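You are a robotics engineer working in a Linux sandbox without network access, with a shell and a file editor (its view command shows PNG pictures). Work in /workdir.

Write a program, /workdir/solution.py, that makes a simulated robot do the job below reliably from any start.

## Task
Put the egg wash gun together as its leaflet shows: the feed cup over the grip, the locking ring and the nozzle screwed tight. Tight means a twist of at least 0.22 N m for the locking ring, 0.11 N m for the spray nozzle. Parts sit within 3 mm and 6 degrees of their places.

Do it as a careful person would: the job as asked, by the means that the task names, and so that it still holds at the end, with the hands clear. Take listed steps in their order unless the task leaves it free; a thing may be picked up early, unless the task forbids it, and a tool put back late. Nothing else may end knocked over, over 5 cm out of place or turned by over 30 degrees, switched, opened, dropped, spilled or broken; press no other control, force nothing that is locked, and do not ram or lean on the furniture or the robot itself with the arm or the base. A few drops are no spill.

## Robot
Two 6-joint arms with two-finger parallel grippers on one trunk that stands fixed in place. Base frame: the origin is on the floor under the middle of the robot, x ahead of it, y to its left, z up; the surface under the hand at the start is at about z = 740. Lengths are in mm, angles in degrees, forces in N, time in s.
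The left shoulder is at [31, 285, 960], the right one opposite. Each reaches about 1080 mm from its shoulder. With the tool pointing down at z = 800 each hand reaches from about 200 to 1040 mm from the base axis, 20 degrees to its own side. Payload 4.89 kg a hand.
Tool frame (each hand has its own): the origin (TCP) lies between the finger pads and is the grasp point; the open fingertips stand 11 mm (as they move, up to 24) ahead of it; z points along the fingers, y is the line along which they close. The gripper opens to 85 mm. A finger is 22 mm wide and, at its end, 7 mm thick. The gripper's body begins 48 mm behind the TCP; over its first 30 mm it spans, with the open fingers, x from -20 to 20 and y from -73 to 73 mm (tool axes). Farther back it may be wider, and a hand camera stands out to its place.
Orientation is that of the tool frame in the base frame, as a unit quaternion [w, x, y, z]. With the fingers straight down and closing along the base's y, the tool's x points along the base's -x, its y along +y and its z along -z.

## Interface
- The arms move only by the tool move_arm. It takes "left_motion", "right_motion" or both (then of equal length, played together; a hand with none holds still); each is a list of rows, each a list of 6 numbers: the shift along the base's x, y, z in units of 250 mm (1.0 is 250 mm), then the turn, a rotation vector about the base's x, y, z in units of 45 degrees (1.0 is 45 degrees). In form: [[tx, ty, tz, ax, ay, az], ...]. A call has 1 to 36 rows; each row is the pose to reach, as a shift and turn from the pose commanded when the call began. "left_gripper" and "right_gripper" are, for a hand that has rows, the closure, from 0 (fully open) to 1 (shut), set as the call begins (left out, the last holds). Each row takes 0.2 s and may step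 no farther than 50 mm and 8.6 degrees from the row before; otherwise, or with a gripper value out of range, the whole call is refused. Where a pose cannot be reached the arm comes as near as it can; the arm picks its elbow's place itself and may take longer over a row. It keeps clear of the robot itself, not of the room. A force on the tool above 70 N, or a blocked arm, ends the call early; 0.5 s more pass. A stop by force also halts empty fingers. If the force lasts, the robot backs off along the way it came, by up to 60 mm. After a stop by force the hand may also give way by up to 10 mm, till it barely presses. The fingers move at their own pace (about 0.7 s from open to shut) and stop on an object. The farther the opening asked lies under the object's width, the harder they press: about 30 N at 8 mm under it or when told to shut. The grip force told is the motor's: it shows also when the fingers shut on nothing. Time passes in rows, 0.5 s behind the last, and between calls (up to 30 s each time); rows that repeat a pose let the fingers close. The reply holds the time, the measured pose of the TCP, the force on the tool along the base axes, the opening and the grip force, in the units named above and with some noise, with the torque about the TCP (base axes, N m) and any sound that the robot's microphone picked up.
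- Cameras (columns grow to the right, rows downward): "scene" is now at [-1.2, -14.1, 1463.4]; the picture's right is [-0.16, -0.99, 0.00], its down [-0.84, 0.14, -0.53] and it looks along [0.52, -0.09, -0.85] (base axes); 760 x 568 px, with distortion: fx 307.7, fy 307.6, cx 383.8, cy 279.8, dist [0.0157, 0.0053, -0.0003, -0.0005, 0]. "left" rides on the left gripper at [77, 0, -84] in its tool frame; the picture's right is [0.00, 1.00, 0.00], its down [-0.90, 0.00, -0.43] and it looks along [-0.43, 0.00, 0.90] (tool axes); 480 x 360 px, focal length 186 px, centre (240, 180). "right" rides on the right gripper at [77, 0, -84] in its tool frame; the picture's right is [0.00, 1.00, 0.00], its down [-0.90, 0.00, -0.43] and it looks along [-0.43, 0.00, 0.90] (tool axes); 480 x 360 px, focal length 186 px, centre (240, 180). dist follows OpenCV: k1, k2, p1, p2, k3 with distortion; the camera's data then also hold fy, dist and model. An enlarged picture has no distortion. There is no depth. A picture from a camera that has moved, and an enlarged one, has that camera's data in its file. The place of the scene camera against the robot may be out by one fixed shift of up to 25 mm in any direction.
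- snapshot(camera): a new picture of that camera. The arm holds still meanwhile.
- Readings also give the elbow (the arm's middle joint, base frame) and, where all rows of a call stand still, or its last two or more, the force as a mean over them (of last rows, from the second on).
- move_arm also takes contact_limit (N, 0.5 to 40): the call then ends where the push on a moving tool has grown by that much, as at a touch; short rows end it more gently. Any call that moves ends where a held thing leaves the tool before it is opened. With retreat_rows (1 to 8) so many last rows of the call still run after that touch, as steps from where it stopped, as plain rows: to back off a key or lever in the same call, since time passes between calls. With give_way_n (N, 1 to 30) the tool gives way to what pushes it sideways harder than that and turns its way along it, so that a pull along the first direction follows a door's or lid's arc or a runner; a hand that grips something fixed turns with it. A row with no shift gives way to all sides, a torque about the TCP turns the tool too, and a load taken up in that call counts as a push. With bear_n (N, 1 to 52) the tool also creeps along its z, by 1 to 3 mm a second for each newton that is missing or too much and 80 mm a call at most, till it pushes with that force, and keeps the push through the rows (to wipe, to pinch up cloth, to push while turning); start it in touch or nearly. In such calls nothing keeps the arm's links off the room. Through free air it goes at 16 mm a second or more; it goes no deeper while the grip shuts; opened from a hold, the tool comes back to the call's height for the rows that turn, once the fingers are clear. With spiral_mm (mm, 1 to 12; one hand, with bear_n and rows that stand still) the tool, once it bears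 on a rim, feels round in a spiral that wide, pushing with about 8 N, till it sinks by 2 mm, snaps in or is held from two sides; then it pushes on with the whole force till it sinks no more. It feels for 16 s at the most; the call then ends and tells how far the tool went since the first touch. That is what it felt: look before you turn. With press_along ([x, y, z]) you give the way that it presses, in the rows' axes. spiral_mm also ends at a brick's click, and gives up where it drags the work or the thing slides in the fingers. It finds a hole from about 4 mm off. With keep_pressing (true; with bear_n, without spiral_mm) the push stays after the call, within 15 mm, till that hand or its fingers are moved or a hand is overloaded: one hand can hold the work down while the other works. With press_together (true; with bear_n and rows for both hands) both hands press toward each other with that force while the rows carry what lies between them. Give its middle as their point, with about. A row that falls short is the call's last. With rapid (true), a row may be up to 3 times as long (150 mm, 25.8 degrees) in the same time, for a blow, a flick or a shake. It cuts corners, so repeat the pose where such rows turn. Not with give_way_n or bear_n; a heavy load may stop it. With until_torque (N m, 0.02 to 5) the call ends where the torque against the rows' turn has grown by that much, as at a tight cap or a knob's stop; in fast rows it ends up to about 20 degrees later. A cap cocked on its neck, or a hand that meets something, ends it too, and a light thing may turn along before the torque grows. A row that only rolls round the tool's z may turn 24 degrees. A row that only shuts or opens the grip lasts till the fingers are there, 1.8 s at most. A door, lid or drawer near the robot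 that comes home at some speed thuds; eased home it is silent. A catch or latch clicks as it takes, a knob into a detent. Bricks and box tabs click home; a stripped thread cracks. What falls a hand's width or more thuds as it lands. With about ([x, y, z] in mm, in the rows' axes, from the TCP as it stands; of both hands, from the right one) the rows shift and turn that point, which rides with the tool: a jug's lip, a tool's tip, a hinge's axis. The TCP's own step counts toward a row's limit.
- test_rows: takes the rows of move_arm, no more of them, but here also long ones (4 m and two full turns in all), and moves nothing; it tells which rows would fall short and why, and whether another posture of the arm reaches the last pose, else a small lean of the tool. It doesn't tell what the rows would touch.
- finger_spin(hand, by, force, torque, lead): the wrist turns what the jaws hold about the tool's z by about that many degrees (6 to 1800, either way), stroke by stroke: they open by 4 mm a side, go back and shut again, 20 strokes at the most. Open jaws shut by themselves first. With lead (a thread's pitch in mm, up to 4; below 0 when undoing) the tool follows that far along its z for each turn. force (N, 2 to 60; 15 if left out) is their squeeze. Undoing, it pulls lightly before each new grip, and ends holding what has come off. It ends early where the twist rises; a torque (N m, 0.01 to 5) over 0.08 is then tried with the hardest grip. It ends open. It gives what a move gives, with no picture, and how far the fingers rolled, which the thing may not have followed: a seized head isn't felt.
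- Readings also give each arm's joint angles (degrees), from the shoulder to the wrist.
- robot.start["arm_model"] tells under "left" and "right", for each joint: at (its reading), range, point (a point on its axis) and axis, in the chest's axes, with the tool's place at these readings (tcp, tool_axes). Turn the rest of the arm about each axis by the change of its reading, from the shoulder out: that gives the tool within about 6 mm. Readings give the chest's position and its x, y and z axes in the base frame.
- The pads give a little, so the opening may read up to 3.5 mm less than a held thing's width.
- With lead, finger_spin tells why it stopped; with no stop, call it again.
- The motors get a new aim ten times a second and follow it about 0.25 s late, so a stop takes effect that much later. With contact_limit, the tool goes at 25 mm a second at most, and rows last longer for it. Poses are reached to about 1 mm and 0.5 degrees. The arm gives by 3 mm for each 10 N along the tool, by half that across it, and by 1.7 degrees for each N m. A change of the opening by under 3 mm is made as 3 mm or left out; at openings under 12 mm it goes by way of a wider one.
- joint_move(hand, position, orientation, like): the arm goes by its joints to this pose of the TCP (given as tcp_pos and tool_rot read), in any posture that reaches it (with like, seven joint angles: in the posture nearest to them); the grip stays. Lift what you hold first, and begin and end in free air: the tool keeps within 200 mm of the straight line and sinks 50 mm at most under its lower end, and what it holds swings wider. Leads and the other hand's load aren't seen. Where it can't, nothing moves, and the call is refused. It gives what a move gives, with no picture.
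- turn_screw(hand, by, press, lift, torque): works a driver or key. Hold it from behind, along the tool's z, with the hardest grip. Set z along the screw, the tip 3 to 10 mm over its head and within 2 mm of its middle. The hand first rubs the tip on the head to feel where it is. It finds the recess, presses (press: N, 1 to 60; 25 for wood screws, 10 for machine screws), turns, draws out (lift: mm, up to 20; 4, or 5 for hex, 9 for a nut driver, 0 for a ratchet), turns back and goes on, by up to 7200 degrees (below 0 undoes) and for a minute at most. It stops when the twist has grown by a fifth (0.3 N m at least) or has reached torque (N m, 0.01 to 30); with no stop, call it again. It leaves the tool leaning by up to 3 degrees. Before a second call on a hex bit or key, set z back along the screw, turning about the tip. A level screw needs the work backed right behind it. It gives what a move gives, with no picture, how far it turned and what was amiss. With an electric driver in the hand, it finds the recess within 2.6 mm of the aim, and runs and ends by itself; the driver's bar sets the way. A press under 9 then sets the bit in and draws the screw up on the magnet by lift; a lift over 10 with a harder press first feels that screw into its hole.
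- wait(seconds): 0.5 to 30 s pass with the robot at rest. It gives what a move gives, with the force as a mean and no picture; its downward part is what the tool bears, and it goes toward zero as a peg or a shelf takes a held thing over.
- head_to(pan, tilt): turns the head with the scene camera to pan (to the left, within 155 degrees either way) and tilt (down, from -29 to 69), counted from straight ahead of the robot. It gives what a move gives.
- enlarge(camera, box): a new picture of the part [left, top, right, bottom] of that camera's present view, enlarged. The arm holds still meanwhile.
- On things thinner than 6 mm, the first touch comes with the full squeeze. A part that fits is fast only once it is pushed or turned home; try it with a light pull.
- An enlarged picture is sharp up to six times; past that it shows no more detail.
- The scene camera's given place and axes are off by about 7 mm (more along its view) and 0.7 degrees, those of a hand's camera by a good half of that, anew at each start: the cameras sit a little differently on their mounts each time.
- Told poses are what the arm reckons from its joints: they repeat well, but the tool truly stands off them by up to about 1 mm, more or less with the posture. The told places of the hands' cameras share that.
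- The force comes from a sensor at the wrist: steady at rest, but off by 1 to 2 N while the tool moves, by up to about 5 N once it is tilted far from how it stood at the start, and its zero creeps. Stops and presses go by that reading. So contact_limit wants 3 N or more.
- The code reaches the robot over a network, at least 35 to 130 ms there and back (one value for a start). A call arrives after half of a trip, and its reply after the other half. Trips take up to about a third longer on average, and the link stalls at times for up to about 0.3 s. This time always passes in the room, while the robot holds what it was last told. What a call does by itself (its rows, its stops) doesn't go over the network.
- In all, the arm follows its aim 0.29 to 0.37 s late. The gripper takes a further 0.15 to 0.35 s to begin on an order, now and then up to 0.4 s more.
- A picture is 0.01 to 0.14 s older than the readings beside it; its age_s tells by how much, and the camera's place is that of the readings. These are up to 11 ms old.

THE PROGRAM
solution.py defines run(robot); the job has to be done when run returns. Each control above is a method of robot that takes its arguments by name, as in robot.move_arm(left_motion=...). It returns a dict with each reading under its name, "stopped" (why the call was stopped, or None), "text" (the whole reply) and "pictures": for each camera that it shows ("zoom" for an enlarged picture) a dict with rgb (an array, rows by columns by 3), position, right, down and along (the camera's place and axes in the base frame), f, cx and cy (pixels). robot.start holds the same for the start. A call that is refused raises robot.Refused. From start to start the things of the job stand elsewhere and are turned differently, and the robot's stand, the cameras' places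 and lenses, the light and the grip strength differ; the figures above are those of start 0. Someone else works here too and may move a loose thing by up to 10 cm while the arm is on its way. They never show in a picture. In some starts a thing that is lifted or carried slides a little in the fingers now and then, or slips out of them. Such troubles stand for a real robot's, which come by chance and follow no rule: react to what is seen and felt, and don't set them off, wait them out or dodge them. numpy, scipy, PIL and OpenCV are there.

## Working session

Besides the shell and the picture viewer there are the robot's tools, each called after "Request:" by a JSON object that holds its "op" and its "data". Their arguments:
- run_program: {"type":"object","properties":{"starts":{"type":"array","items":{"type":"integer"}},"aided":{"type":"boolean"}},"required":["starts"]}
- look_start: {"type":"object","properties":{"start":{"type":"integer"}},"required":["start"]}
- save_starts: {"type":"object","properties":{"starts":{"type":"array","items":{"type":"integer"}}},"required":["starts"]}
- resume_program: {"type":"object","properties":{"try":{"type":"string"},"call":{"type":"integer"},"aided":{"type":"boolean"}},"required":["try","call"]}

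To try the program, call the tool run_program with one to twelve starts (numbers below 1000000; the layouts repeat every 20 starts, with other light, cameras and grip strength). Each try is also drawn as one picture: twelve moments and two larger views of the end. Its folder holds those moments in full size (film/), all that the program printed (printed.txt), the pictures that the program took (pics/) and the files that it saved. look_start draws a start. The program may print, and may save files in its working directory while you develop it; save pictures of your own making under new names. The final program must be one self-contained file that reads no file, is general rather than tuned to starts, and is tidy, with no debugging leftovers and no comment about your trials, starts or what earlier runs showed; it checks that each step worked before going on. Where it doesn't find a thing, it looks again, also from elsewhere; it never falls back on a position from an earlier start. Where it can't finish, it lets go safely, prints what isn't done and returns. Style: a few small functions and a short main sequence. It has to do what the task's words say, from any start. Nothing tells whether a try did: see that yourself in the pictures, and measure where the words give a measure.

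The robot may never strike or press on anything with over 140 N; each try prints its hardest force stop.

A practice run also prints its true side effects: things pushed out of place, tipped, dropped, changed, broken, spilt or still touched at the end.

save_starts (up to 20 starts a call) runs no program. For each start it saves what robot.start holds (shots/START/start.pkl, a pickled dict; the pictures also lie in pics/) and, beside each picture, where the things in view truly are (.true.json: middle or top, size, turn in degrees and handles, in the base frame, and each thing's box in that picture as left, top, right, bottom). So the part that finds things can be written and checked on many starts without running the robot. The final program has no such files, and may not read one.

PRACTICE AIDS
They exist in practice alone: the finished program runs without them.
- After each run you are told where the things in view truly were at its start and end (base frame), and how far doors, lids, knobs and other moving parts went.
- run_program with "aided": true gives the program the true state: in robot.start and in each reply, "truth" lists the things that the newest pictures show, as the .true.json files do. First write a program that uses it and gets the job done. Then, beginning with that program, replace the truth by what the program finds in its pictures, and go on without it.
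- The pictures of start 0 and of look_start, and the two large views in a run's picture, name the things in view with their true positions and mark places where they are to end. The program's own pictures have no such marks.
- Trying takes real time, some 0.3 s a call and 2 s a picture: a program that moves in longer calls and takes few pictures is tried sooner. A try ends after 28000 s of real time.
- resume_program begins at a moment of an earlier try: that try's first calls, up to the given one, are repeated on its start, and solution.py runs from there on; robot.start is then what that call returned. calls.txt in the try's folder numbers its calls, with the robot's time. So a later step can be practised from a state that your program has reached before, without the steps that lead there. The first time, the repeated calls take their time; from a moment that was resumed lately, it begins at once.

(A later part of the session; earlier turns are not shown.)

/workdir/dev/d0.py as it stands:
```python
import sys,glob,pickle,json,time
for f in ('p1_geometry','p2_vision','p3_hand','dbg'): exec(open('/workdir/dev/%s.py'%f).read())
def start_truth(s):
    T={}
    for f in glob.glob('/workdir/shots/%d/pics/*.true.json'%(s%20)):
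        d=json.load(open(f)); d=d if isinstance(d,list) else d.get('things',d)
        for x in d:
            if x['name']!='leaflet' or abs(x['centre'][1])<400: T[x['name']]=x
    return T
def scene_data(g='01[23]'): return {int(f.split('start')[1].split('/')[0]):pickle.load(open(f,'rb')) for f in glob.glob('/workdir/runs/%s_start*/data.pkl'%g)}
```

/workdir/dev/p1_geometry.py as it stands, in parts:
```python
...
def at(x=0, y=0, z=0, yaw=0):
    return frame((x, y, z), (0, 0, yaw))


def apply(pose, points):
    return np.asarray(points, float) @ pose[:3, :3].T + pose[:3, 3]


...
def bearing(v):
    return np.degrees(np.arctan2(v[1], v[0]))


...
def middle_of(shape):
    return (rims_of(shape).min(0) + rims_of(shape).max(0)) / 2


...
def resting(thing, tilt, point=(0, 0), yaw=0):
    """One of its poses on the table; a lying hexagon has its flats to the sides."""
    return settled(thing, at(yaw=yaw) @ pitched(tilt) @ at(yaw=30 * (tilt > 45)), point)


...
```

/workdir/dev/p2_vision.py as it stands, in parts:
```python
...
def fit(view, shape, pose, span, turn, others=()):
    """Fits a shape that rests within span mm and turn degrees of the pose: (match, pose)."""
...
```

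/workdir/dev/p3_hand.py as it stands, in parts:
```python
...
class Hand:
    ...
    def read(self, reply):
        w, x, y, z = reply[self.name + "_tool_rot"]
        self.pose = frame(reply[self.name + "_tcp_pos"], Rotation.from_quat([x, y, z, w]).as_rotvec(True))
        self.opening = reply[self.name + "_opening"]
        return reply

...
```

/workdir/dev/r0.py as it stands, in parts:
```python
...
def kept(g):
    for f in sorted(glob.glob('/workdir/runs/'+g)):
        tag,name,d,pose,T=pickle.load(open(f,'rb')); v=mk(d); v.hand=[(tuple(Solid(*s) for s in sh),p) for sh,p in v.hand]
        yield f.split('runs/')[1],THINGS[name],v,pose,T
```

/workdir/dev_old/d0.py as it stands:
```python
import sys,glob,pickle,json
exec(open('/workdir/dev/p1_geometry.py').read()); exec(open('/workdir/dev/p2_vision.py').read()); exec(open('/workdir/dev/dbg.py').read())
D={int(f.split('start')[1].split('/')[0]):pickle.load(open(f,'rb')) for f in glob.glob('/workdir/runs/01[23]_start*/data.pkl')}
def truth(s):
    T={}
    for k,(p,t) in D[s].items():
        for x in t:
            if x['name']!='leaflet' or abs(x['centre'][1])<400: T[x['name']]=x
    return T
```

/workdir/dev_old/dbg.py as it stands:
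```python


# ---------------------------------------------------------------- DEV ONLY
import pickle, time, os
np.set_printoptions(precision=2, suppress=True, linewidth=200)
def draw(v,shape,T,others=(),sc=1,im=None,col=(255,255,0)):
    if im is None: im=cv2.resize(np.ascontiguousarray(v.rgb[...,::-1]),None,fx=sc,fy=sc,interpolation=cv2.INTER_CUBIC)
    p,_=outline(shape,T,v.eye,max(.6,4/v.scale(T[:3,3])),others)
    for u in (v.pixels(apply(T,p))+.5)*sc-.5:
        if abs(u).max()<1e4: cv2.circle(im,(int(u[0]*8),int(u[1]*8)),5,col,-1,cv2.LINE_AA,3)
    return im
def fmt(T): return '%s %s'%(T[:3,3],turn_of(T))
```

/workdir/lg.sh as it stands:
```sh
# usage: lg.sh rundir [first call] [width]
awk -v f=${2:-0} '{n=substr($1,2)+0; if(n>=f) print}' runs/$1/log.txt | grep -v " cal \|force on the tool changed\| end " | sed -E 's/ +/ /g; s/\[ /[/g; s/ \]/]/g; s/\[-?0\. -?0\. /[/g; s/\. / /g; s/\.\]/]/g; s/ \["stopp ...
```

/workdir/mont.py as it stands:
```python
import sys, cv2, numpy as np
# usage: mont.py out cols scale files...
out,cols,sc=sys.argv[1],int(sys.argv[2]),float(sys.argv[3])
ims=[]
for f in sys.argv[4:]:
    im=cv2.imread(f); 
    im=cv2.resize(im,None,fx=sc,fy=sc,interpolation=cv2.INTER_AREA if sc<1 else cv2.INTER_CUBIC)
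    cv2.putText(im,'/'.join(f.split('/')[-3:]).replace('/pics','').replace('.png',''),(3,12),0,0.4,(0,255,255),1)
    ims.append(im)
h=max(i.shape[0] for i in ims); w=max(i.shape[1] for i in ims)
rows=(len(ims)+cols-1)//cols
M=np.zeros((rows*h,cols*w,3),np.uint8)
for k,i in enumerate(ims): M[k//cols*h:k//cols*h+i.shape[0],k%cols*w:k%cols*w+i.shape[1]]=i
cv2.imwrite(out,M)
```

Request:
{"op": "run_program", "data": {"starts": [100,101,102,107,108,109], "aided": true}}

```text
start 100: the program ran to its end; ended at 970 s after 390 calls; force stops 0; side effects: none; picture: runs/038_start100/film.png
truly, at the start (base frame, mm): spray gun body middle [525.0, -2.0, 786.0], turned -35.0 degrees; gun piston middle [365.0, 196.0, 766.0], turned -56.0 degrees; piston spring middle [545.0, -281.0, 750.0], turned -166.0 degrees; pump barrel middle [380.0, -41.0, 776.0], turned -70.0 degrees; feed cup middle [302.0, -53.0, 765.0], turned 84.0 degrees; swirl valve middle [409.0, 223.0, 748.0], turned 9.0 degrees; locking ring middle [484.0, -166.0, 751.0], turned -179.0 degrees; spray nozzle middle [392.0, 114.0, 754.0], turned -101.0 degrees; leaflet middle [801.0, -113.0, 873.0], turned -82.0 degrees; cube tin middle [615.0, -610.0, 767.0], turned -90.0 degrees; cube tin middle [715.0, -610.0, 767.0], turned -90.0 degrees
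truly, at the end (base frame, mm): spray gun body middle [525.0, -2.0, 786.0], turned -35.0 degrees; gun piston middle [476.0, 32.0, 832.0], turned -91.0 degrees; piston spring middle [476.0, 33.0, 821.0], turned -131.0 degrees; pump barrel middle [416.0, -170.0, 754.0], turned 133.0 degrees; feed cup middle [302.0, -53.0, 765.0], turned 84.0 degrees; swirl valve middle [409.0, 223.0, 748.0], turned 9.0 degrees; locking ring middle [484.0, -166.0, 751.0], turned -179.0 degrees; spray nozzle middle [392.0, 114.0, 754.0], turned -101.0 degrees; cube tin middle [615.0, -610.0, 767.0], turned -90.0 degrees; cube tin middle [615.0, -702.0, 767.0], turned -90.0 degrees
Not done (the fingers did not close on the pump barrel): pump barrel, locking ring, feed cup, swirl valve, spray nozzle

start 101: the program ran to its end; ended at 1668 s after 605 calls; force stops 0; side effects: none; picture: runs/038_start101/film.png
truly, at the start (base frame, mm): spray gun body middle [521.0, -51.0, 786.0], turned 10.0 degrees; gun piston middle [354.0, 16.0, 766.0], turned -113.0 degrees; piston spring middle [613.0, 77.0, 750.0], turned 24.0 degrees; pump barrel middle [564.0, 165.0, 776.0], turned 26.0 degrees; feed cup middle [429.0, -250.0, 765.0], turned 10.0 degrees; swirl valve middle [378.0, 216.0, 748.0], turned -27.0 degrees; locking ring middle [413.0, 108.0, 751.0], turned -115.0 degrees; spray nozzle middle [533.0, 104.0, 754.0], turned 22.0 degrees; leaflet middle [788.0, -9.0, 873.0], turned -86.0 degrees
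truly, at the end (base frame, mm): spray gun body middle [523.0, -54.0, 786.0], turned 9.0 degrees; piston spring middle [463.0, -64.0, 821.0], turned 28.0 degrees; pump barrel middle [464.0, -64.0, 853.0], turned -170.0 degrees; feed cup middle [508.0, -56.0, 863.0], turned 10.0 degrees; locking ring middle [464.0, -64.0, 830.0], turned -152.0 degrees; spray nozzle middle [464.0, -64.0, 896.0], turned -169.0 degrees; frozen plain dough roll middle [595.0, -725.0, 764.0], turned -90.0 degrees; cube tin middle [615.0, -602.0, 767.0], turned -90.0 degrees

start 102: the program ran to its end; ended at 1660 s after 606 calls; force stops 0; side effects: none; picture: runs/038_start102/film.png
truly, at the start (base frame, mm): spray gun body middle [620.0, -38.0, 786.0], turned -61.0 degrees; gun piston middle [725.0, -99.0, 766.0], turned -100.0 degrees; piston spring middle [493.0, -165.0, 750.0], turned -62.0 degrees; pump barrel middle [582.0, 146.0, 776.0], turned 70.0 degrees; feed cup middle [684.0, -242.0, 765.0], turned 96.0 degrees; swirl valve middle [541.0, -181.0, 748.0], turned -82.0 degrees; locking ring middle [472.0, -58.0, 751.0], turned -146.0 degrees; spray nozzle middle [673.0, 180.0, 754.0], turned 160.0 degrees; cube tin middle [715.0, -610.0, 767.0], turned -90.0 degrees; cube tin middle [815.0, -610.0, 767.0], turned -90.0 degrees; cube tin middle [715.0, -702.0, 767.0], turned -90.0 degrees; cube tin middle [815.0, -702.0, 767.0], turned -90.0 degrees
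truly, at the end (base frame, mm): spray gun body middle [609.0, -42.0, 786.0], turned -71.0 degrees; gun piston middle [589.0, 14.0, 832.0], turned -146.0 degrees; piston spring middle [589.0, 13.0, 821.0], turned -54.0 degrees; pump barrel middle [589.0, 14.0, 853.0], turned 50.0 degrees; feed cup middle [604.0, -28.0, 863.0], turned -71.0 degrees; swirl valve middle [589.0, 14.0, 893.0], turned -105.0 degrees; locking ring middle [589.0, 14.0, 830.0], turned -173.0 degrees; spray nozzle middle [589.0, 14.0, 896.0], turned -111.0 degrees

start 107: the program ran to its end; ended at 1156 s after 468 calls; force stops 0; side effects: none; picture: runs/038_start107/film.png
truly, at the start (base frame, mm): spray gun body middle [563.0, -122.0, 786.0], turned -103.0 degrees; gun piston middle [572.0, 136.0, 766.0], turned 24.0 degrees; piston spring middle [658.0, 134.0, 750.0], turned -137.0 degrees; pump barrel middle [369.0, -10.0, 776.0], turned 123.0 degrees; feed cup middle [406.0, -219.0, 765.0], turned 72.0 degrees; swirl valve middle [456.0, -55.0, 748.0], turned 98.0 degrees; locking ring middle [411.0, 92.0, 751.0], turned 36.0 degrees; spray nozzle middle [505.0, 97.0, 754.0], turned 61.0 degrees; leaflet middle [797.0, 11.0, 873.0], turned -92.0 degrees
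truly, at the end (base frame, mm): spray gun body middle [563.0, -122.0, 786.0], turned -103.0 degrees; gun piston middle [576.0, -64.0, 832.0], turned 23.0 degrees; piston spring middle [576.0, -65.0, 821.0], turned -131.0 degrees; pump barrel middle [576.0, -64.0, 853.0], turned 137.0 degrees; feed cup middle [567.0, -107.0, 863.0], turned -103.0 degrees; swirl valve middle [609.0, -10.0, 746.0], turned -137.0 degrees; locking ring middle [576.0, -64.0, 830.0], turned -6.0 degrees; spray nozzle middle [505.0, 97.0, 754.0], turned 61.0 degrees; cube tin middle [615.0, -610.0, 767.0], turned -90.0 degrees; cube tin middle [615.0, -702.0, 767.0], turned -90.0 degrees
Not done (no hand can take the swirl valve): swirl valve, spray nozzle

start 108: the program ran to its end; ended at 1136 s after 433 calls; force stops 0; side effects: none; picture: runs/038_start108/film.png
truly, at the start (base frame, mm): spray gun body middle [576.0, -19.0, 786.0], turned 59.0 degrees; gun piston middle [402.0, 96.0, 766.0], turned 16.0 degrees; piston spring middle [448.0, 102.0, 750.0], turned -178.0 degrees; pump barrel middle [455.0, 157.0, 776.0], turned 168.0 degrees; feed cup middle [410.0, -107.0, 765.0], turned -28.0 degrees; swirl valve middle [476.0, -186.0, 748.0], turned -169.0 degrees; locking ring middle [695.0, 248.0, 751.0], turned -74.0 degrees; spray nozzle middle [607.0, 139.0, 754.0], turned -176.0 degrees; leaflet middle [810.0, -81.0, 873.0], turned -102.0 degrees
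truly, at the end (base frame, mm): spray gun body middle [576.0, -19.0, 786.0], turned 59.0 degrees; gun piston middle [545.0, -71.0, 832.0], turned -17.0 degrees; piston spring middle [546.0, -71.0, 821.0], turned 140.0 degrees; pump barrel middle [431.0, 77.0, 754.0], turned 165.0 degrees; feed cup middle [410.0, -107.0, 765.0], turned -28.0 degrees; swirl valve middle [476.0, -186.0, 748.0], turned -169.0 degrees; locking ring middle [695.0, 248.0, 751.0], turned -74.0 degrees; spray nozzle middle [607.0, 139.0, 754.0], turned -176.0 degrees
Not done (the fingers did not close on the pump barrel): pump barrel, locking ring, feed cup, swirl valve, spray nozzle

start 109: the program ran to its end; ended at 1190 s after 436 calls; force stops 0; side effects: none; picture: runs/038_start109/film.png
truly, at the start (base frame, mm): spray gun body middle [549.0, 19.0, 786.0], turned -97.0 degrees; gun piston middle [361.0, 158.0, 766.0], turned 119.0 degrees; piston spring middle [461.0, 64.0, 750.0], turned -14.0 degrees; pump barrel middle [369.0, 104.0, 776.0], turned 99.0 degrees; feed cup middle [390.0, -250.0, 765.0], turned 13.0 degrees; swirl valve middle [446.0, 6.0, 748.0], turned 42.0 degrees; locking ring middle [412.0, -115.0, 751.0], turned 75.0 degrees; spray nozzle middle [544.0, 171.0, 754.0], turned -142.0 degrees; leaflet middle [795.0, -49.0, 873.0], turned -103.0 degrees; cube tin middle [615.0, -610.0, 767.0], turned -90.0 degrees; cube tin middle [715.0, -610.0, 767.0], turned -90.0 degrees
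truly, at the end (base frame, mm): spray gun body middle [549.0, 19.0, 786.0], turned -96.0 degrees; gun piston middle [555.0, 78.0, 832.0], turned 149.0 degrees; piston spring middle [556.0, 78.0, 821.0], turned 0.0 degrees; pump barrel middle [555.0, 78.0, 853.0], turned 84.0 degrees; feed cup middle [550.0, 34.0, 863.0], turned -96.0 degrees; swirl valve middle [556.0, 78.0, 893.0], turned 79.0 degrees; locking ring middle [555.0, 78.0, 830.0], turned 71.0 degrees; spray nozzle middle [555.0, 78.0, 896.0], turned 125.0 degrees; cube tin middle [615.0, -610.0, 767.0], turned -90.0 degrees; cube tin middle [615.0, -702.0, 767.0], turned -90.0 degrees
```

```bash
cd /workdir; for s in 100 101 102 107 108 109; do echo == $s; grep "INJECT\|FAILED" runs/038_start$s/log.txt | cut -c1-110; done; n=$(grep INJECT runs/038_start100/log.txt | tail -1 | cut -d' ' -f1 | tr -d '#'); sh lg.sh 038_start100 $n 160 | head -40
```

```text
== 100
#172 FAILED stopped in row 6 (right hand): the held thing left the tool; the commanded pose is now the measure
#236 FAILED stopped in row 5 (left hand): the held thing left the tool; the commanded pose is now the measured
#300 FAILED the fingers did not close on the pump barrel
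#329 FAILED the fingers did not close on the pump barrel
#358 FAILED the fingers did not close on the pump barrel
#387 FAILED the fingers did not close on the pump barrel
== 101
#171 FAILED stopped in row 6 (left hand): the held thing left the tool; the commanded pose is now the measured
#236 FAILED the fingers did not close on the pump barrel
#265 FAILED the fingers did not close on the pump barrel
#325 FAILED the fingers did not close on the pump barrel
#375 INJECT locking ring row 4 of 7
#378 FAILED the held thing left the tool
#519 INJECT spray nozzle row 3 of 14
#522 FAILED the held thing left the tool
== 102
#127 INJECT piston row 2 of 7
#130 FAILED the held thing left the tool
#313 INJECT swirl valve row 10 of 15
#316 FAILED the held thing left the tool
#403 FAILED stopped in row 5 (left hand): the held thing left the tool; the commanded pose is now the measured
#509 FAILED the spray nozzle was not found
== 107
#122 INJECT piston row 3 of 7
#125 FAILED the held thing left the tool
#306 INJECT swirl valve row 9 of 12
#309 FAILED the held thing left the tool
#358 FAILED no hand can take the swirl valve
#373 FAILED no hand can take the swirl valve
#388 FAILED no hand can take the swirl valve
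#403 FAILED no hand can take the swirl valve
#465 FAILED no hand can take the swirl valve
== 108
#237 INJECT pump barrel row 4 of 7
#240 FAILED the held thing left the tool
#307 FAILED the fingers did not close on the pump barrel
#338 FAILED the fingers did not close on the pump barrel
#367 FAILED the fingers did not close on the pump barrel
#401 FAILED the fingers did not close on the pump barrel
#430 FAILED the fingers did not close on the pump barrel
== 109
#120 INJECT piston row 8 of 14
#123 FAILED the held thing left the tool
#200 INJECT spring row 3 of 7
#203 FAILED the held thing left the tool
#161 gun 0.54 [474.9 32.3] [-35.7] T:[475.8 32.4] [-35] t0
#161 sits spring 0.79 1.9 [474.3 32.4 812.5] [-35.7] T:[476 33 811] [-131] t0
#161 pick pump barrel 240.4 right tilt 0 roll -14 width 18 put tilt 0 roll 19
#165 hover pump barrel 0.63 [378.9 -41.6] [49.6] T:[380 -41] [-70] t0
#168 gripped 18.0 41.6 [-0.68 0.76 0.34]
#170 load pump barrel 0.54 18.0 [0.56 0.17 2.0] x1.5 t-0.0 exp [378.3 -41.3 749.8] [0.01 0.1 49.5] T:[380 -41 752] [-70] t0
#172 move_arm stopped in row 6 (right hand): the held thing left the tool; the commanded pose is now the measured one ['heard: thud', 'stopped in row 6 (right hand): the 
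#172 FAILED stopped in row 6 (right hand): the held thing left the tool; the commanded pose is now the measured one
#176 confirm gun 0.59 [474.8 32.2] [-35.6] T:[475.8 32.4] [-35] t0
#212 candidate pump barrel 0.78 0.00
#222 guess 0 0 0.57 0.63 0.66
#222 guess 77 3 0.23 0.24 0.23
#222 guess 100 138 0.22 0.14 0.18
#222 guess 77 -177 0.19 0.20 0.21
#222 guess 100 -42 0.18 0.18 0.18
#222 confirm pump barrel 0.62 [376.3 -42.4] [-10.9] T:[378 -42] [-71] t0
#222 pick pump barrel 238.0 left tilt 0 roll 61 width 18 put tilt 0 roll 24
#229 hover pump barrel 0.69 [377.9 -42.8] [-10.9] T:[378 -42] [-71] t0
#232 gripped 18.0 38.0 [-0.3 -0.42 -0.16]
#234 load pump barrel 0.60 18.0 [0.7 0 -1.0] x0.3 t-0.2 exp [377.8 -43.6 753.4] [-0.07 0.14 -11.1] T:[378 -43 752] [-71] t1
#236 move_arm stopped in row 5 (left hand): the held thing left the tool; the commanded pose is now the measured one ['heard: thud', 'stopped in row 5 (left hand): the he
#236 FAILED stopped in row 5 (left hand): the held thing left the tool; the commanded pose is now the measured one
#243 confirm gun 0.59 [474.9 32.2] [-35.7] T:[475.8 32.4] [-35] t0
#279 candidate pump barrel 0.63 77.0
#289 guess 0 0 0.23 0.27 0.28
#289 guess 77 108 0.30 0.27 0.31
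#289 guess 100 -73 0.50 0.45 0.50
#289 guess 77 -72 0.27 0.29 0.36
#289 guess 100 107 0.26 0.27 0.30
#289 confirm pump barrel 0.48 [404.6 -137.6 760.1] [79.5 63.5 -31.1] T:[416 -171 729] [82] t101
#289 pick pump barrel 173.0 right tilt 30 roll -66 width 18 put tilt 70 roll 12
#294 hover pump barrel 0.52 [403.9 -137.6 760.1] [79.4 63.6 -31.0] T:[416 -171 729] [82] t101
#297 gripped 20.4 43.7 [-0.07 -0.16 0.73]
#300 FAILED the fingers did not close on the pump barrel
#305 confirm gun 0.58 [474.8 32.1] [-35.5] T:[475.8 32.4] [-35] t0
#316 guess 0 0 0.22 0.26 0.23
#316 guess 77 100 0.28 0.26 0.32
#316 guess 100 -76 0.49 0.44 0.50
#316 guess 77 -80 0.24 0.27 0.37
#316 guess 100 104 0.22 0.24 0.30
```

```bash
cd /workdir; sh lg.sh 038_start102 313 160 | grep -v "guess\|gripped\| gun " | head -60
```

```text
#313 INJECT swirl valve row 10 of 15
#316 FAILED the held thing left the tool
#356 candidate swirl valve 0.78 90.0
#367 confirm swirl valve 0.66 [417.5 -208.4 746.4] [98.4 17.4 -76.5] T:[401.2 -203.4 746] [31.3 85.9 -31.3] t90
#367 pick swirl valve 194.5 left tilt 0 roll 101 width 12.8 put tilt 90 roll 0
#373 hover swirl valve 0.61 [419.5 -208.6 746.4] [98.3 17.7 -76.2] T:[401.2 -203.4 746] [31.3 85.9 -31.3] t90
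#378 load swirl valve 0.61 12.5 [-0.18 -0.09 -0.38] x0.4 t-1.1 exp [419.8 -208.5 759.6] [98.3 17.7 -76.3] T:[401.2 -203.4 759] [31.3 85.9 -31.3] t90
#384 load swirl valve 0.82 12.5 [-0.37 -0.37 0.53] x0.7 t-0.4 exp [589.5 16.0 923.8] [-0.02 0.04 -100.4] T:[588 15 924] [-103] t0
#387 down stopped in row 4 (left hand): the force 3.4 T:[588 14 888] [-103] t0
#388 load swirl valve 0.67 12.5 [-5.1 -6.2 -5] x1.9 t3.2 exp [589.9 15.2 888.1] [0.05 0.04 -100.4] T:[588 14 888] [-103] t0
#388 adopted
#393 sits swirl valve 0.65 0.80 [589.2 14.2 885.1] [-71.1] T:[590 14 884] [-105] t0
#393 pick spray nozzle 200.1 left tilt 30 roll -10 width 27.8 put tilt 60 roll -39
#397 hover spray nozzle 0.58 [689.4 173.2 753.9] [111.0 -51.7 -122.0] T:[689.9 173.8 754] [-116.4 20.5 116.4] t90
#402 load spray nozzle 0.53 28.1 [-0.1 0.04 -0.83] x0.8 t0.4 exp [689.0 172.9 766.4] [111.0 -51.7 -122.2] T:[669.5 162.3 766] [-61.1 74.1 61.1] t90
#403 move_arm stopped in row 5 (left hand): the held thing left the tool; the commanded pose is now the measured one ['stopped in row 5 (left hand): the held th
#403 FAILED stopped in row 5 (left hand): the held thing left the tool; the commanded pose is now the measured one
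#446 candidate spray nozzle 0.57 90.0
#458 confirm spray nozzle 0.33 [683.8 159.5 753.9] [-16.5 94.7 61.7] T:[692.5 184.5 754] [94.8 48.3 -94.8] t90
#458 candidate spray nozzle 0.34 90.0
#461 confirm spray nozzle 0.30 [256.7 7.5 753.9] [25.4 87.0 21.5] T:[692.5 184.5 754] [94.8 48.3 -94.8] t90
#461 candidate spray nozzle 0.31 90.0
#467 confirm spray nozzle 0.23 [801.6 -203.9 753.9] [111.1 -44.5 -118.5] T:[692.5 184.5 754] [94.8 48.3 -94.8] t90
#467 candidate spray nozzle 0.30 90.0
#472 confirm spray nozzle 0.31 [676.5 407.9 753.9] [80.9 46.6 -46.7] T:[692.5 184.5 754] [94.8 48.3 -94.8] t90
#472 candidate spray nozzle 0.29 90.0
#477 confirm spray nozzle 0.24 [635.8 -126.6 753.9] [44.8 78.0 0.23] T:[692.5 184.5 754] [94.8 48.3 -94.8] t90
#477 candidate spray nozzle 0.29 90.0
#480 confirm spray nozzle 0.31 [648.2 -170.1 753.9] [-76.2 82.8 107.4] T:[692.5 184.5 754] [94.8 48.3 -94.8] t90
#480 candidate spray nozzle 0.29 90.0
#493 confirm spray nozzle 0.29 [335.8 86.3 753.9] [80.9 46.7 -46.7] T:[692.5 184.5 754] [94.8 48.3 -94.8] t90
#493 candidate spray nozzle 0.27 90.0
#499 confirm spray nozzle 0.22 [834.9 -219.7 753.9] [110.8 -35.4 -113.7] T:[692.5 184.5 754] [94.8 48.3 -94.8] t90
#504 sits spray nozzle 0.25 -8.1 [589.1 14.5 874.8] [-71.2] T:[692.5 184.5 754] [94.8 48.3 -94.8] t90
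#506 sits spray nozzle 0.18 -5.7 [589.0 14.3 877.3] [-71.5] T:[692.5 184.5 754] [94.8 48.3 -94.8] t90
#509 sits spray nozzle 0.35 -2.7 [591.3 17 880.2] [-71.4] T:[692.5 184.5 754] [94.8 48.3 -94.8] t90
#509 FAILED the spray nozzle was not found
#552 candidate spray nozzle 0.57 90.0
#564 confirm spray nozzle 0.33 [684.0 159.2 753.9] [-15.6 94.7 60.9] T:[692.5 184.5 754] [94.8 48.3 -94.8] t90
#564 candidate spray nozzle 0.56 0.00
#575 confirm spray nozzle 0.55 [696.3 158.3 753.9] [-103.6 68.1 123.8] T:[692.5 184.5 754] [94.8 48.3 -94.8] t90
#575 pick spray nozzle 191.4 left tilt 30 roll -29 width 27.8 put tilt 60 roll -39
#579 hover spray nozzle 0.57 [696.7 158.7 753.9] [-104.1 67.8 124.1] T:[692.5 184.5 754] [94.8 48.3 -94.8] t90
#584 load spray nozzle 0.52 28.1 [-0.03 0.03 -1.1] x1.1 t-0.9 exp [696.6 158.2 766.7] [-104.1 67.6 124.1] T:[693.3 183.9 766] [96.8 46.2 -96.8] t90
#589 load spray nozzle 0.58 27.5 [0.28 2.1 -0.27] x2.0 t-1.4 exp [589.5 13.7 936.4] [0.25 0.04 109.5] T:[590 15 937] [-111] t1
#589 adopted
#592 down stopped in row 8 (left hand): the force -2.3 T:[589 14 883] [-111] t0
#596 sits spray nozzle 0.70 0.38 [588.4 13.7 883.3] [-71.1] T:[589 14 883] [-111] t0
#600 finger_spin None ['fingers rolled: 1050.0', 'strokes: 7']
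#600 spin [588.8 14.3 915.6] [179.0 6.9 -1.0] 41.5 -150.0
#601 finger_spin the twist at the wrist rose to the torque asked for ['fingers rolled: 36.0', 'strokes: 2', 'stopped: the twist at the wrist rose to the torque 
#601 spin [588.3 14 915.7] [34.5 -175.7 0.36] 41.2 47.9
#604 sits spray nozzle 0.71 0.48 [588.2 14.3 878.9] [-71.1] T:[589 14 878] [-111] t0
```

```bash
cd /workdir; sh lg.sh 038_start107 306 160 | head -16;  sh lg.sh 038_start108 237 160 | head -32; sh lg.sh 038_start101 171 160 | grep "confirm pump\|gripped\|down\|confirm lock\|confirm spray" | head -20
```

```text
#306 INJECT swirl valve row 9 of 12
#309 FAILED the held thing left the tool
#313 confirm gun 0.48 [577.2 -65.0] [-102.5] T:[576.5 -63.5] [-103] t0
#348 candidate swirl valve 0.50 90.0
#358 guess 0 0 0.34 0.46 0.45
#358 guess 90 -47 0.47 0.63 0.59
#358 guess 180 0 0.36 0.47 0.49
#358 guess 90 133 0.33 0.45 0.38
#358 confirm swirl valve 0.56 [604.6 -5.0 746.4] [56.2 70.6 -13.3] T:[622.1 2.2 746] [102.1 40.2 -102.1] t90
#358 FAILED no hand can take the swirl valve
#362 confirm gun 0.50 [577.2 -65.1] [-102.5] T:[576.5 -63.5] [-103] t0
#373 guess 0 0 0.34 0.46 0.46
#373 guess 90 -46 0.46 0.65 0.62
#373 guess 180 0 0.31 0.46 0.47
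#373 guess 90 134 0.34 0.46 0.42
#373 confirm swirl valve 0.58 [604.5 -5.0 746.4] [56.2 70.5 -13.4] T:[622.1 2.2 746] [102.1 40.2 -102.1] t90
#237 load pump barrel 0.55 17.9 [0.79 -0.39 -1.6] x0.3 t0.0 exp [454.5 157.5 752.6] [0.02 0.1 48.3] T:[456 157 751] [168] t0
#237 INJECT pump barrel row 4 of 7
#240 FAILED the held thing left the tool
#246 confirm gun 0.64 [546.0 -70.3] [59.8] T:[545.1 -70.4] [59] t0
#282 candidate pump barrel 0.59 77.0
#294 guess 0 0 0.20 0.26 0.23
#294 guess 77 81 0.30 0.27 0.29
#294 guess 100 -98 0.48 0.45 0.46
#294 guess 77 -99 0.29 0.24 0.30
#294 guess 100 82 0.27 0.26 0.29
#294 confirm pump barrel 0.46 [436.8 114.3 760.1] [94.0 45.9 -49.0] T:[432 79 725] [168] t101
#294 pick pump barrel 193.4 right tilt 10 roll 45 width 18 put tilt 90 roll 0
#301 hover pump barrel 0.50 [437.9 114.0 760.1] [94.1 45.7 -49.2] T:[432 79 725] [168] t101
#304 gripped 20.4 32.8 [0.46 0.78 -0.03]
#307 FAILED the fingers did not close on the pump barrel
#311 confirm gun 0.65 [546.2 -70.5] [59.7] T:[545.1 -70.4] [59] t0
#325 guess 0 0 0.23 0.26 0.22
#325 guess 77 81 0.29 0.25 0.29
#325 guess 100 -98 0.48 0.44 0.48
#325 guess 77 -99 0.29 0.28 0.33
#325 guess 100 82 0.26 0.26 0.28
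#325 confirm pump barrel 0.47 [435.3 113.1 760.1] [93.9 46.0 -48.9] T:[431 78 724] [166] t101
#325 pick pump barrel 189.4 right tilt 10 roll 45 width 18 put tilt 90 roll 0
#332 hover pump barrel 0.49 [436.6 112.9 760.1] [94.0 45.9 -49.0] T:[431 78 724] [166] t101
#335 gripped 20.7 32.8 [0.27 0.23 0.17]
#338 FAILED the fingers did not close on the pump barrel
#342 confirm gun 0.64 [546.2 -70.5] [59.7] T:[545.1 -70.4] [59] t0
#356 guess 0 0 0.21 0.26 0.23
#356 guess 77 85 0.31 0.28 0.29
#356 guess 100 -96 0.50 0.48 0.48
#356 guess 77 -95 0.30 0.29 0.34
#356 guess 100 84 0.26 0.27 0.31
#223 confirm pump barrel 0.48 [602.0 94.0 760.1] [48.8 87.2 1.1] T:[633 77 724] [-111] t101
#233 gripped 20.5 23.1 [0.39 0.11 -0.07]
#254 confirm pump barrel 0.47 [600.8 93.0 760.1] [48.5 87.4 1.3] T:[632 76 724] [-111] t101
#262 gripped 20.8 22.7 [-0.16 -0.36 -0.07]
#285 confirm pump barrel 0.50 [602.2 95.6 760.1] [50.1 86.5 -0.12] T:[633 78 723] [-111] t101
#293 gripped 23.1 22.5 [0.22 -0.55 -0.83]
#312 confirm pump barrel 0.51 [434.7 191.3 760.1] [26.8 97.2 21.3] T:[470 191 724] [-81] t100
#322 gripped 20.1 23.0 [-0.34 -0.21 0.57]
#342 confirm pump barrel 0.51 [434.9 191.3 760.1] [26.7 97.2 21.3] T:[470 191 724] [-81] t100
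#350 gripped 19.5 22.3 [0.41 0.36 0.83]
#360 down stopped in row 9 (left hand): the force 14.5 T:[462 -63 831] [-167] t0
#373 gripped 49.5 19.5 [0.06 -0.79 0.01]
#432 confirm locking ring 0.80 [412.1 107.5] [0] T:[413 108] [-114] t0
#442 gripped 49.2 18.7 [0.16 0.61 0.01]
#452 down stopped in row 16 (right hand): the forc 0.30 T:[462 -64 826] [-131] t0
#474 gripped 49.2 22.8 [-0.28 -0.1 0.17]
#484 down stopped in row 14 (right hand): the forc -0.56 T:[463.9 -63.7 838] [10] t1
#495 gripped 12.9 16.8 [0.48 -0.03 0.38]
#505 down stopped in row 5 (right hand): the force -0.20 T:[464 -63 884] [-61] t0
#516 gripped 28.1 19.0 [-0.56 -0.42 -0.11]
```

```bash
cd /workdir/dev; cat r0.py; ls ../runs/038_start108/*.pkl | sed 's/.*\///' | tr '\n' ' ' | cut -c1-900; cd ..; python3 mont.py m.png 3 0.6 runs/038_start108/o294_confirm_pump_barrel.jpg runs/038_start108/o301_hover.jpg runs/038_start100/o289_confirm_pump_barrel.jpg runs/038_start102/o458_confirm_spray_nozzle.jpg runs/038_start102/o388_load.jpg runs/038_start107/o358_confirm_swirl_valve.jpg
```

```text
exec(open('/workdir/dev/d0.py').read())
def mk(d):
    v=View.__new__(View); v.__dict__.update(d); v.image=cv2.GaussianBlur(np.sqrt(v.rgb.astype(np.float32) / 255 + 0.02), (0, 0), 0.8); return v
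def tile(ims,cols):
    h=max(i.shape[0] for i in ims); w=max(i.shape[1] for i in ims); M=np.zeros((-(-len(ims)//cols)*h,cols*w,3),np.uint8)
    for k,i in enumerate(ims): M[k//cols*h:k//cols*h+i.shape[0],k%cols*w:k%cols*w+i.shape[1]]=i
    return M
THINGS={t.name:t for t in PARTS+(GUN,LEAFLET)}
def kept(g):
    for f in sorted(glob.glob('/workdir/runs/'+g)):
        tag,name,d,pose,T=pickle.load(open(f,'rb')); v=mk(d); v.hand=[(tuple(Solid(*s) for s in sh),p) for sh,p in v.hand]
        yield f.split('runs/')[1],THINGS[name],v,pose,T
k007_confirm.pkl k009_sweep.pkl k011_confirm.pkl k055_sweep.pkl k057_sweep.pkl k059_sweep.pkl k061_sweep.pkl k063_sweep.pkl k065_sweep.pkl k067_sweep.pkl k069_sweep.pkl k072_sweep.pkl k074_sweep.pkl k076_sweep.pkl k078_sweep.pkl k080_sweep.pkl k082_sweep.pkl k084_sweep.pkl k086_sweep.pkl k088_confirm.pkl k091_confirm.pkl k093_confirm.pkl k095_confirm.pkl k100_confirm.pkl k107_aslant1.pkl k107_aslant2.pkl k107_confirm.pkl k117_aslant1.pkl k117_aslant2.pkl k117_confirm.pkl k119_confirm.pkl k121_confirm.pkl k126_confirm.pkl k128_confirm.pkl k137_aslant1.pkl k137_aslant2.pkl k137_confirm.pkl k147_aslant1.pkl k147_aslant2.pkl k147_confirm.pkl k151_confirm.pkl k153_confirm.pkl k156_confirm.pkl k160_confirm.pkl k167_aslant1.pkl k167_aslant2.pkl k167_confirm.pkl k176_aslant1.pkl k176_aslant2.pkl k176_confirm.pkl k180_confirm.pkl k185_hover.pkl k190_load.pkl k193_gun.pkl k195_load.pkl k202_gun.pk
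```

View /workdir/m.png

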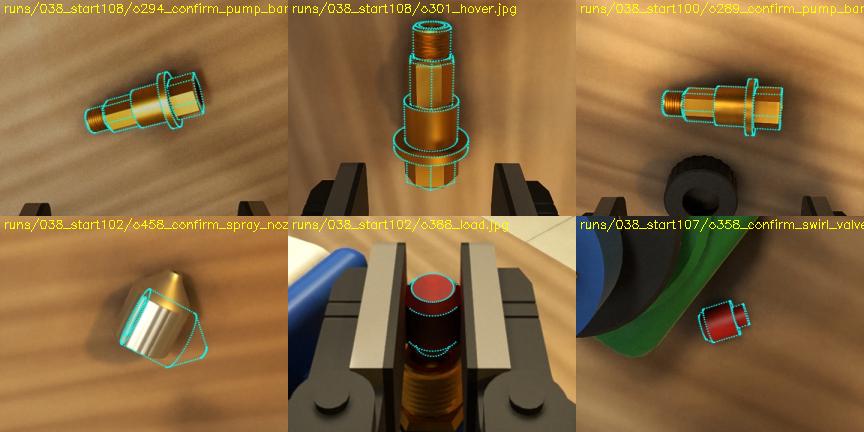

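```bash
cd /workdir; sh lg.sh 038_start108 80 120 | grep -v guess | head -36; cd dev; cat d0.py; cat > t3.py <<'E'
exec(open('r0.py').read())
for f,thing,v,pose,T in list(kept('038_start102/k458_confirm.pkl'))+list(kept('038_start102/k564_confirm.pkl')):
    t=T['spray nozzle']; p=np.array(t['centre']); print(f,p,t['yaw'],apply(pose,middle_of(thing.shape)))
    for yaw in range(0,360,60):
        t0=time.time(); s,q=fit(v,thing.shape,resting(thing,90,p,yaw),18,30,v.hand); print(yaw,'%.2f'%s,bearing(q[:2,2]).round(),apply(q,middle_of(thing.shape)),'%.2fs'%(time.time()-t0))
    s,q=fit(v,thing.shape,resting(thing,90,p,t['yaw']),2,3,v.hand); print('true',s,bearing(q[:2,2]),apply(q,middle_of(thing.shape)))
    s,q=fit(v,thing.shape,resting(thing,90,p,t['yaw']+180),2,3,v.hand); print('true',s,bearing(q[:2,2]),apply(q,middle_of(thing.shape)))
for g in ('038_start108/k294_confirm.pkl','038_start108/k301_hover.pkl','038_start100/k289_confirm.pkl','038_start101/k223_confirm.pkl','038_start101/k312_confirm.pkl','038_start101/k285_confirm.pkl'):
    for f,thing,v,pose,T in kept(g):
        print(f,['%.2f'%fit(v,thing.shape,pose@at(yaw=r),3,3,v.hand)[0] for r in (0,10,20,30,40,50)])
E
python3 t3.py
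```

```text
#86 candidate swirl valve 0.72 0.00
#88 confirm swirl valve 0.76 [476.4 -185.7] [0] T:[476 -186] [-169] t0
#88 candidate pump barrel 0.71 0.00
#91 confirm pump barrel 0.69 [455.0 157.8] [48.3] T:[455 157] [168] t0
#91 candidate locking ring 0.71 0.00
#93 confirm locking ring 0.68 [693.8 248.0] [0] T:[695 248] [-74] t0
#93 candidate piston 0.64 0.00
#95 confirm piston 0.78 [401.3 95.8] [0] T:[402 96] [16] t0
#95 candidate feed cup 0.64 0.00
#100 confirm feed cup 0.61 [370.8 -85.0 739.5] [-27.8] T:[370.5 -86.0] [-28] t0
#100 candidate spray nozzle 0.48 90.0
#107 confirm spray nozzle 0.31 [844.3 -302.1 753.9] [-41.5 92.9 82.4] T:[624.9 140.2 754] [125.2 4.3 -125.2] t90
#107 candidate spray nozzle 0.45 90.0
#117 confirm spray nozzle 0.34 [615.3 152.5 753.9] [81.3 46.2 -47.3] T:[624.9 140.2 754] [125.2 4.3 -125.2] t90
#117 candidate spray nozzle 0.43 90.0
#119 confirm spray nozzle 0.33 [461.7 127.9 753.9] [96.5 21.6 -72.7] T:[624.9 140.2 754] [125.2 4.3 -125.2] t90
#119 candidate spring 0.37 0.00
#121 confirm spring 0.75 [447.4 103.1] [0] T:[448 102] [-178] t0
#121 candidate spray nozzle 0.33 90.0
#126 confirm spray nozzle 0.32 [609.4 -10.9 753.9] [45.1 77.8 -0.14] T:[624.9 140.2 754] [125.2 4.3 -125.2] t90
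#126 candidate spray nozzle 0.31 90.0
#128 confirm spray nozzle 0.23 [556.1 -148.5 753.9] [-83.4 79.5 112.0] T:[624.9 140.2 754] [125.2 4.3 -125.2] t90
#128 candidate spray nozzle 0.30 90.0
#137 confirm spray nozzle 0.31 [663.7 387.8 753.9] [-52.7 90.6 90.9] T:[624.9 140.2 754] [125.2 4.3 -125.2] t90
#137 candidate spray nozzle 0.29 90.0
#147 confirm spray nozzle 0.28 [280.0 -24.8 753.9] [23.6 87.7 23.3] T:[624.9 140.2 754] [125.2 4.3 -125.2] t90
#147 candidate spray nozzle 0.23 90.0
#151 confirm spray nozzle 0.17 [365.3 237.8 753.9] [44.8 78.0 0.19] T:[624.9 140.2 754] [125.2 4.3 -125.2] t90
#151 candidate spray nozzle 0.23 90.0
#153 confirm spray nozzle 0.29 [234.2 402.9 753.9] [23.5 87.7 23.4] T:[624.9 140.2 754] [125.2 4.3 -125.2] t90
#153 candidate spray nozzle 0.22 90.0
#156 confirm spray nozzle 0.25 [733.5 -16.6 753.9] [-44.5 92.4 84.7] T:[624.9 140.2 754] [125.2 4.3 -125.2] t90
#156 candidate spray nozzle 0.22 90.0
#160 confirm spray nozzle 0.24 [519.1 -283.5 753.9] [23.5 87.7 23.5] T:[624.9 140.2 754] [125.2 4.3 -125.2] t90
#160 candidate spray nozzle 0.21 90.0
#167 confirm spray nozzle 0.26 [567.7 -15.2 753.9] [41.2 80.0 4.2] T:[624.9 140.2 754] [125.2 4.3 -125.2] t90
import sys,glob,pickle,json,time
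for f in ('p1_geometry','p2_vision','p3_hand','dbg'): exec(open('/workdir/dev/%s.py'%f).read())
def start_truth(s):
    T={}
    for f in glob.glob('/workdir/shots/%d/pics/*.true.json'%(s%20)):
        d=json.load(open(f)); d=d if isinstance(d,list) else d.get('things',d)
        for x in d:
            if x['name']!='leaflet' or abs(x['centre'][1])<400: T[x['name']]=x
    return T
def scene_data(g='01[23]'): return {int(f.split('start')[1].split('/')[0]):pickle.load(open(f,'rb')) for f in glob.glob('/workdir/runs/%s_start*/data.pkl'%g)}
038_start102/k458_confirm.pkl [682. 170. 754.] -126.0 [695.38 173.16 753.98]
0 0.28 9.0 [681.95 174.65 753.98] 0.99s
60 0.43 49.0 [695.45 173.09 753.98] 1.12s
120 0.34 98.0 [678.25 165.42 753.98] 0.97s
180 0.36 150.0 [684.3  174.69 753.98] 0.90s
240 0.33 -125.0 [689.17 175.66 753.98] 1.01s
300 0.34 -82.0 [689.81 167.05 753.98] 1.44s
true 0.23482059 -125.76680340669381 [681.88 168.04 753.98]
true 0.26090172 53.95805368375239 [684.1  171.66 753.98]
038_start102/k564_confirm.pkl [682. 170. 754.] -126.0 [695.83 172.71 753.98]
0 0.28 16.0 [687.79 163.3  753.98] 1.41s
60 0.42 49.0 [695.84 172.69 753.98] 0.84s
120 0.32 98.0 [677.92 165.3  753.98] 1.28s
180 0.45 146.0 [681.81 169.75 753.98] 0.87s
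240 0.34 -126.0 [690.35 174.74 753.98] 1.06s
300 0.30 -75.0 [691.09 168.93 753.98] 1.03s
true 0.24776424 -125.68457989428113 [682.27 167.88 753.98]
true 0.1802988 53.121862070614576 [681.35 169.95 753.98]
038_start108/k294_confirm.pkl ['0.48', '0.51', '0.57', '0.59', '0.48', '0.47']
038_start108/k301_hover.pkl ['0.50', '0.52', '0.60', '0.64', '0.54', '0.49']
038_start100/k289_confirm.pkl ['0.50', '0.50', '0.51', '0.57', '0.56', '0.50']
038_start101/k223_confirm.pkl ['0.48', '0.50', '0.60', '0.63', '0.50', '0.48']
038_start101/k312_confirm.pkl ['0.49', '0.57', '0.58', '0.51', '0.48', '0.46']
038_start101/k285_confirm.pkl ['0.48', '0.54', '0.64', '0.52', '0.47', '0.47']
```

```bash
cd /workdir; grep -n -A32 "def confirm" dev/old/p4_bench.py | grep -v "# dev" | cut -c1-150; for d in runs/03[578]_*; do echo $d $(grep "confirm spray" $d/log.txt | awk '{print $5}' | head -12 | tr '\n' ' '); done; python3 mont.py m.png 3 0.6 runs/038_start108/o117_confirm_spray_nozzle.jpg runs/038_start108/o107_confirm_spray_nozzle.jpg runs/038_start108/o119_confirm_spray_nozzle.jpg
```

```text
161:    def confirm(self, thing, pose, span=14):
162-        """Takes a close look whether the thing is at about this pose, and notes where it is."""
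163-        shape, on_gun = self.model_of(thing), pose[2, 3] > TABLE + 50
164-        size = size_of(shape) + 60
165-
166-        def turned(pose, count):
167-            return [spun(pose, apply(pose, middle_of(shape)), yaw) for yaw in range(0, 360, 360 // count)]
168-
169-        def look(poses, turn, yaw=None):
170-            view = self.view(apply(poses[0], middle_of(shape)), size, TABLE + max(150, size), yaw)
171-            score, pose = best_of(fit(view, shape, pose, span, turn, self.known(thing) + view.hand) for pose in poses)
173-            return score, pose
174-
175-        score, pose = look(turned(pose, 6), 30) if lies(pose) else look([pose], {15: 0, 60: 30}.get(thing.period, 15))
176-        if lies(pose) and score > THERE:
177-            score, pose = best_of(look([end], 12, bearing(end[:2, 2])) for end in turned(pose, 2))
178-        found = score > SEEN and (on_gun or self.vacant(apply(pose, middle_of(shape)), thing))
179-        if found:
180-            self.places[thing] = pose
181-        return found
runs/035_start22 0.53 0.60 0.31 0.52 0.59 0.34
runs/035_start23 0.27 0.56 0.60 0.32
runs/035_start24 0.44 0.57 0.35
runs/035_start25 0.55 0.63 0.33
runs/035_start26 0.52 0.63 0.31
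runs/035_start61 0.51 0.59 0.37
runs/037_start23 0.55
runs/037_start24 0.55
runs/037_start26 0.59
runs/038_start100 0.62
runs/038_start101 0.58 0.67
runs/038_start102 0.55 0.33 0.30 0.23 0.31 0.24 0.31 0.29 0.22 0.33 0.55
runs/038_start107 0.60
runs/038_start108 0.31 0.34 0.33 0.32 0.23 0.31 0.28 0.17 0.29 0.25 0.24 0.26
runs/038_start109 0.57 0.61
```

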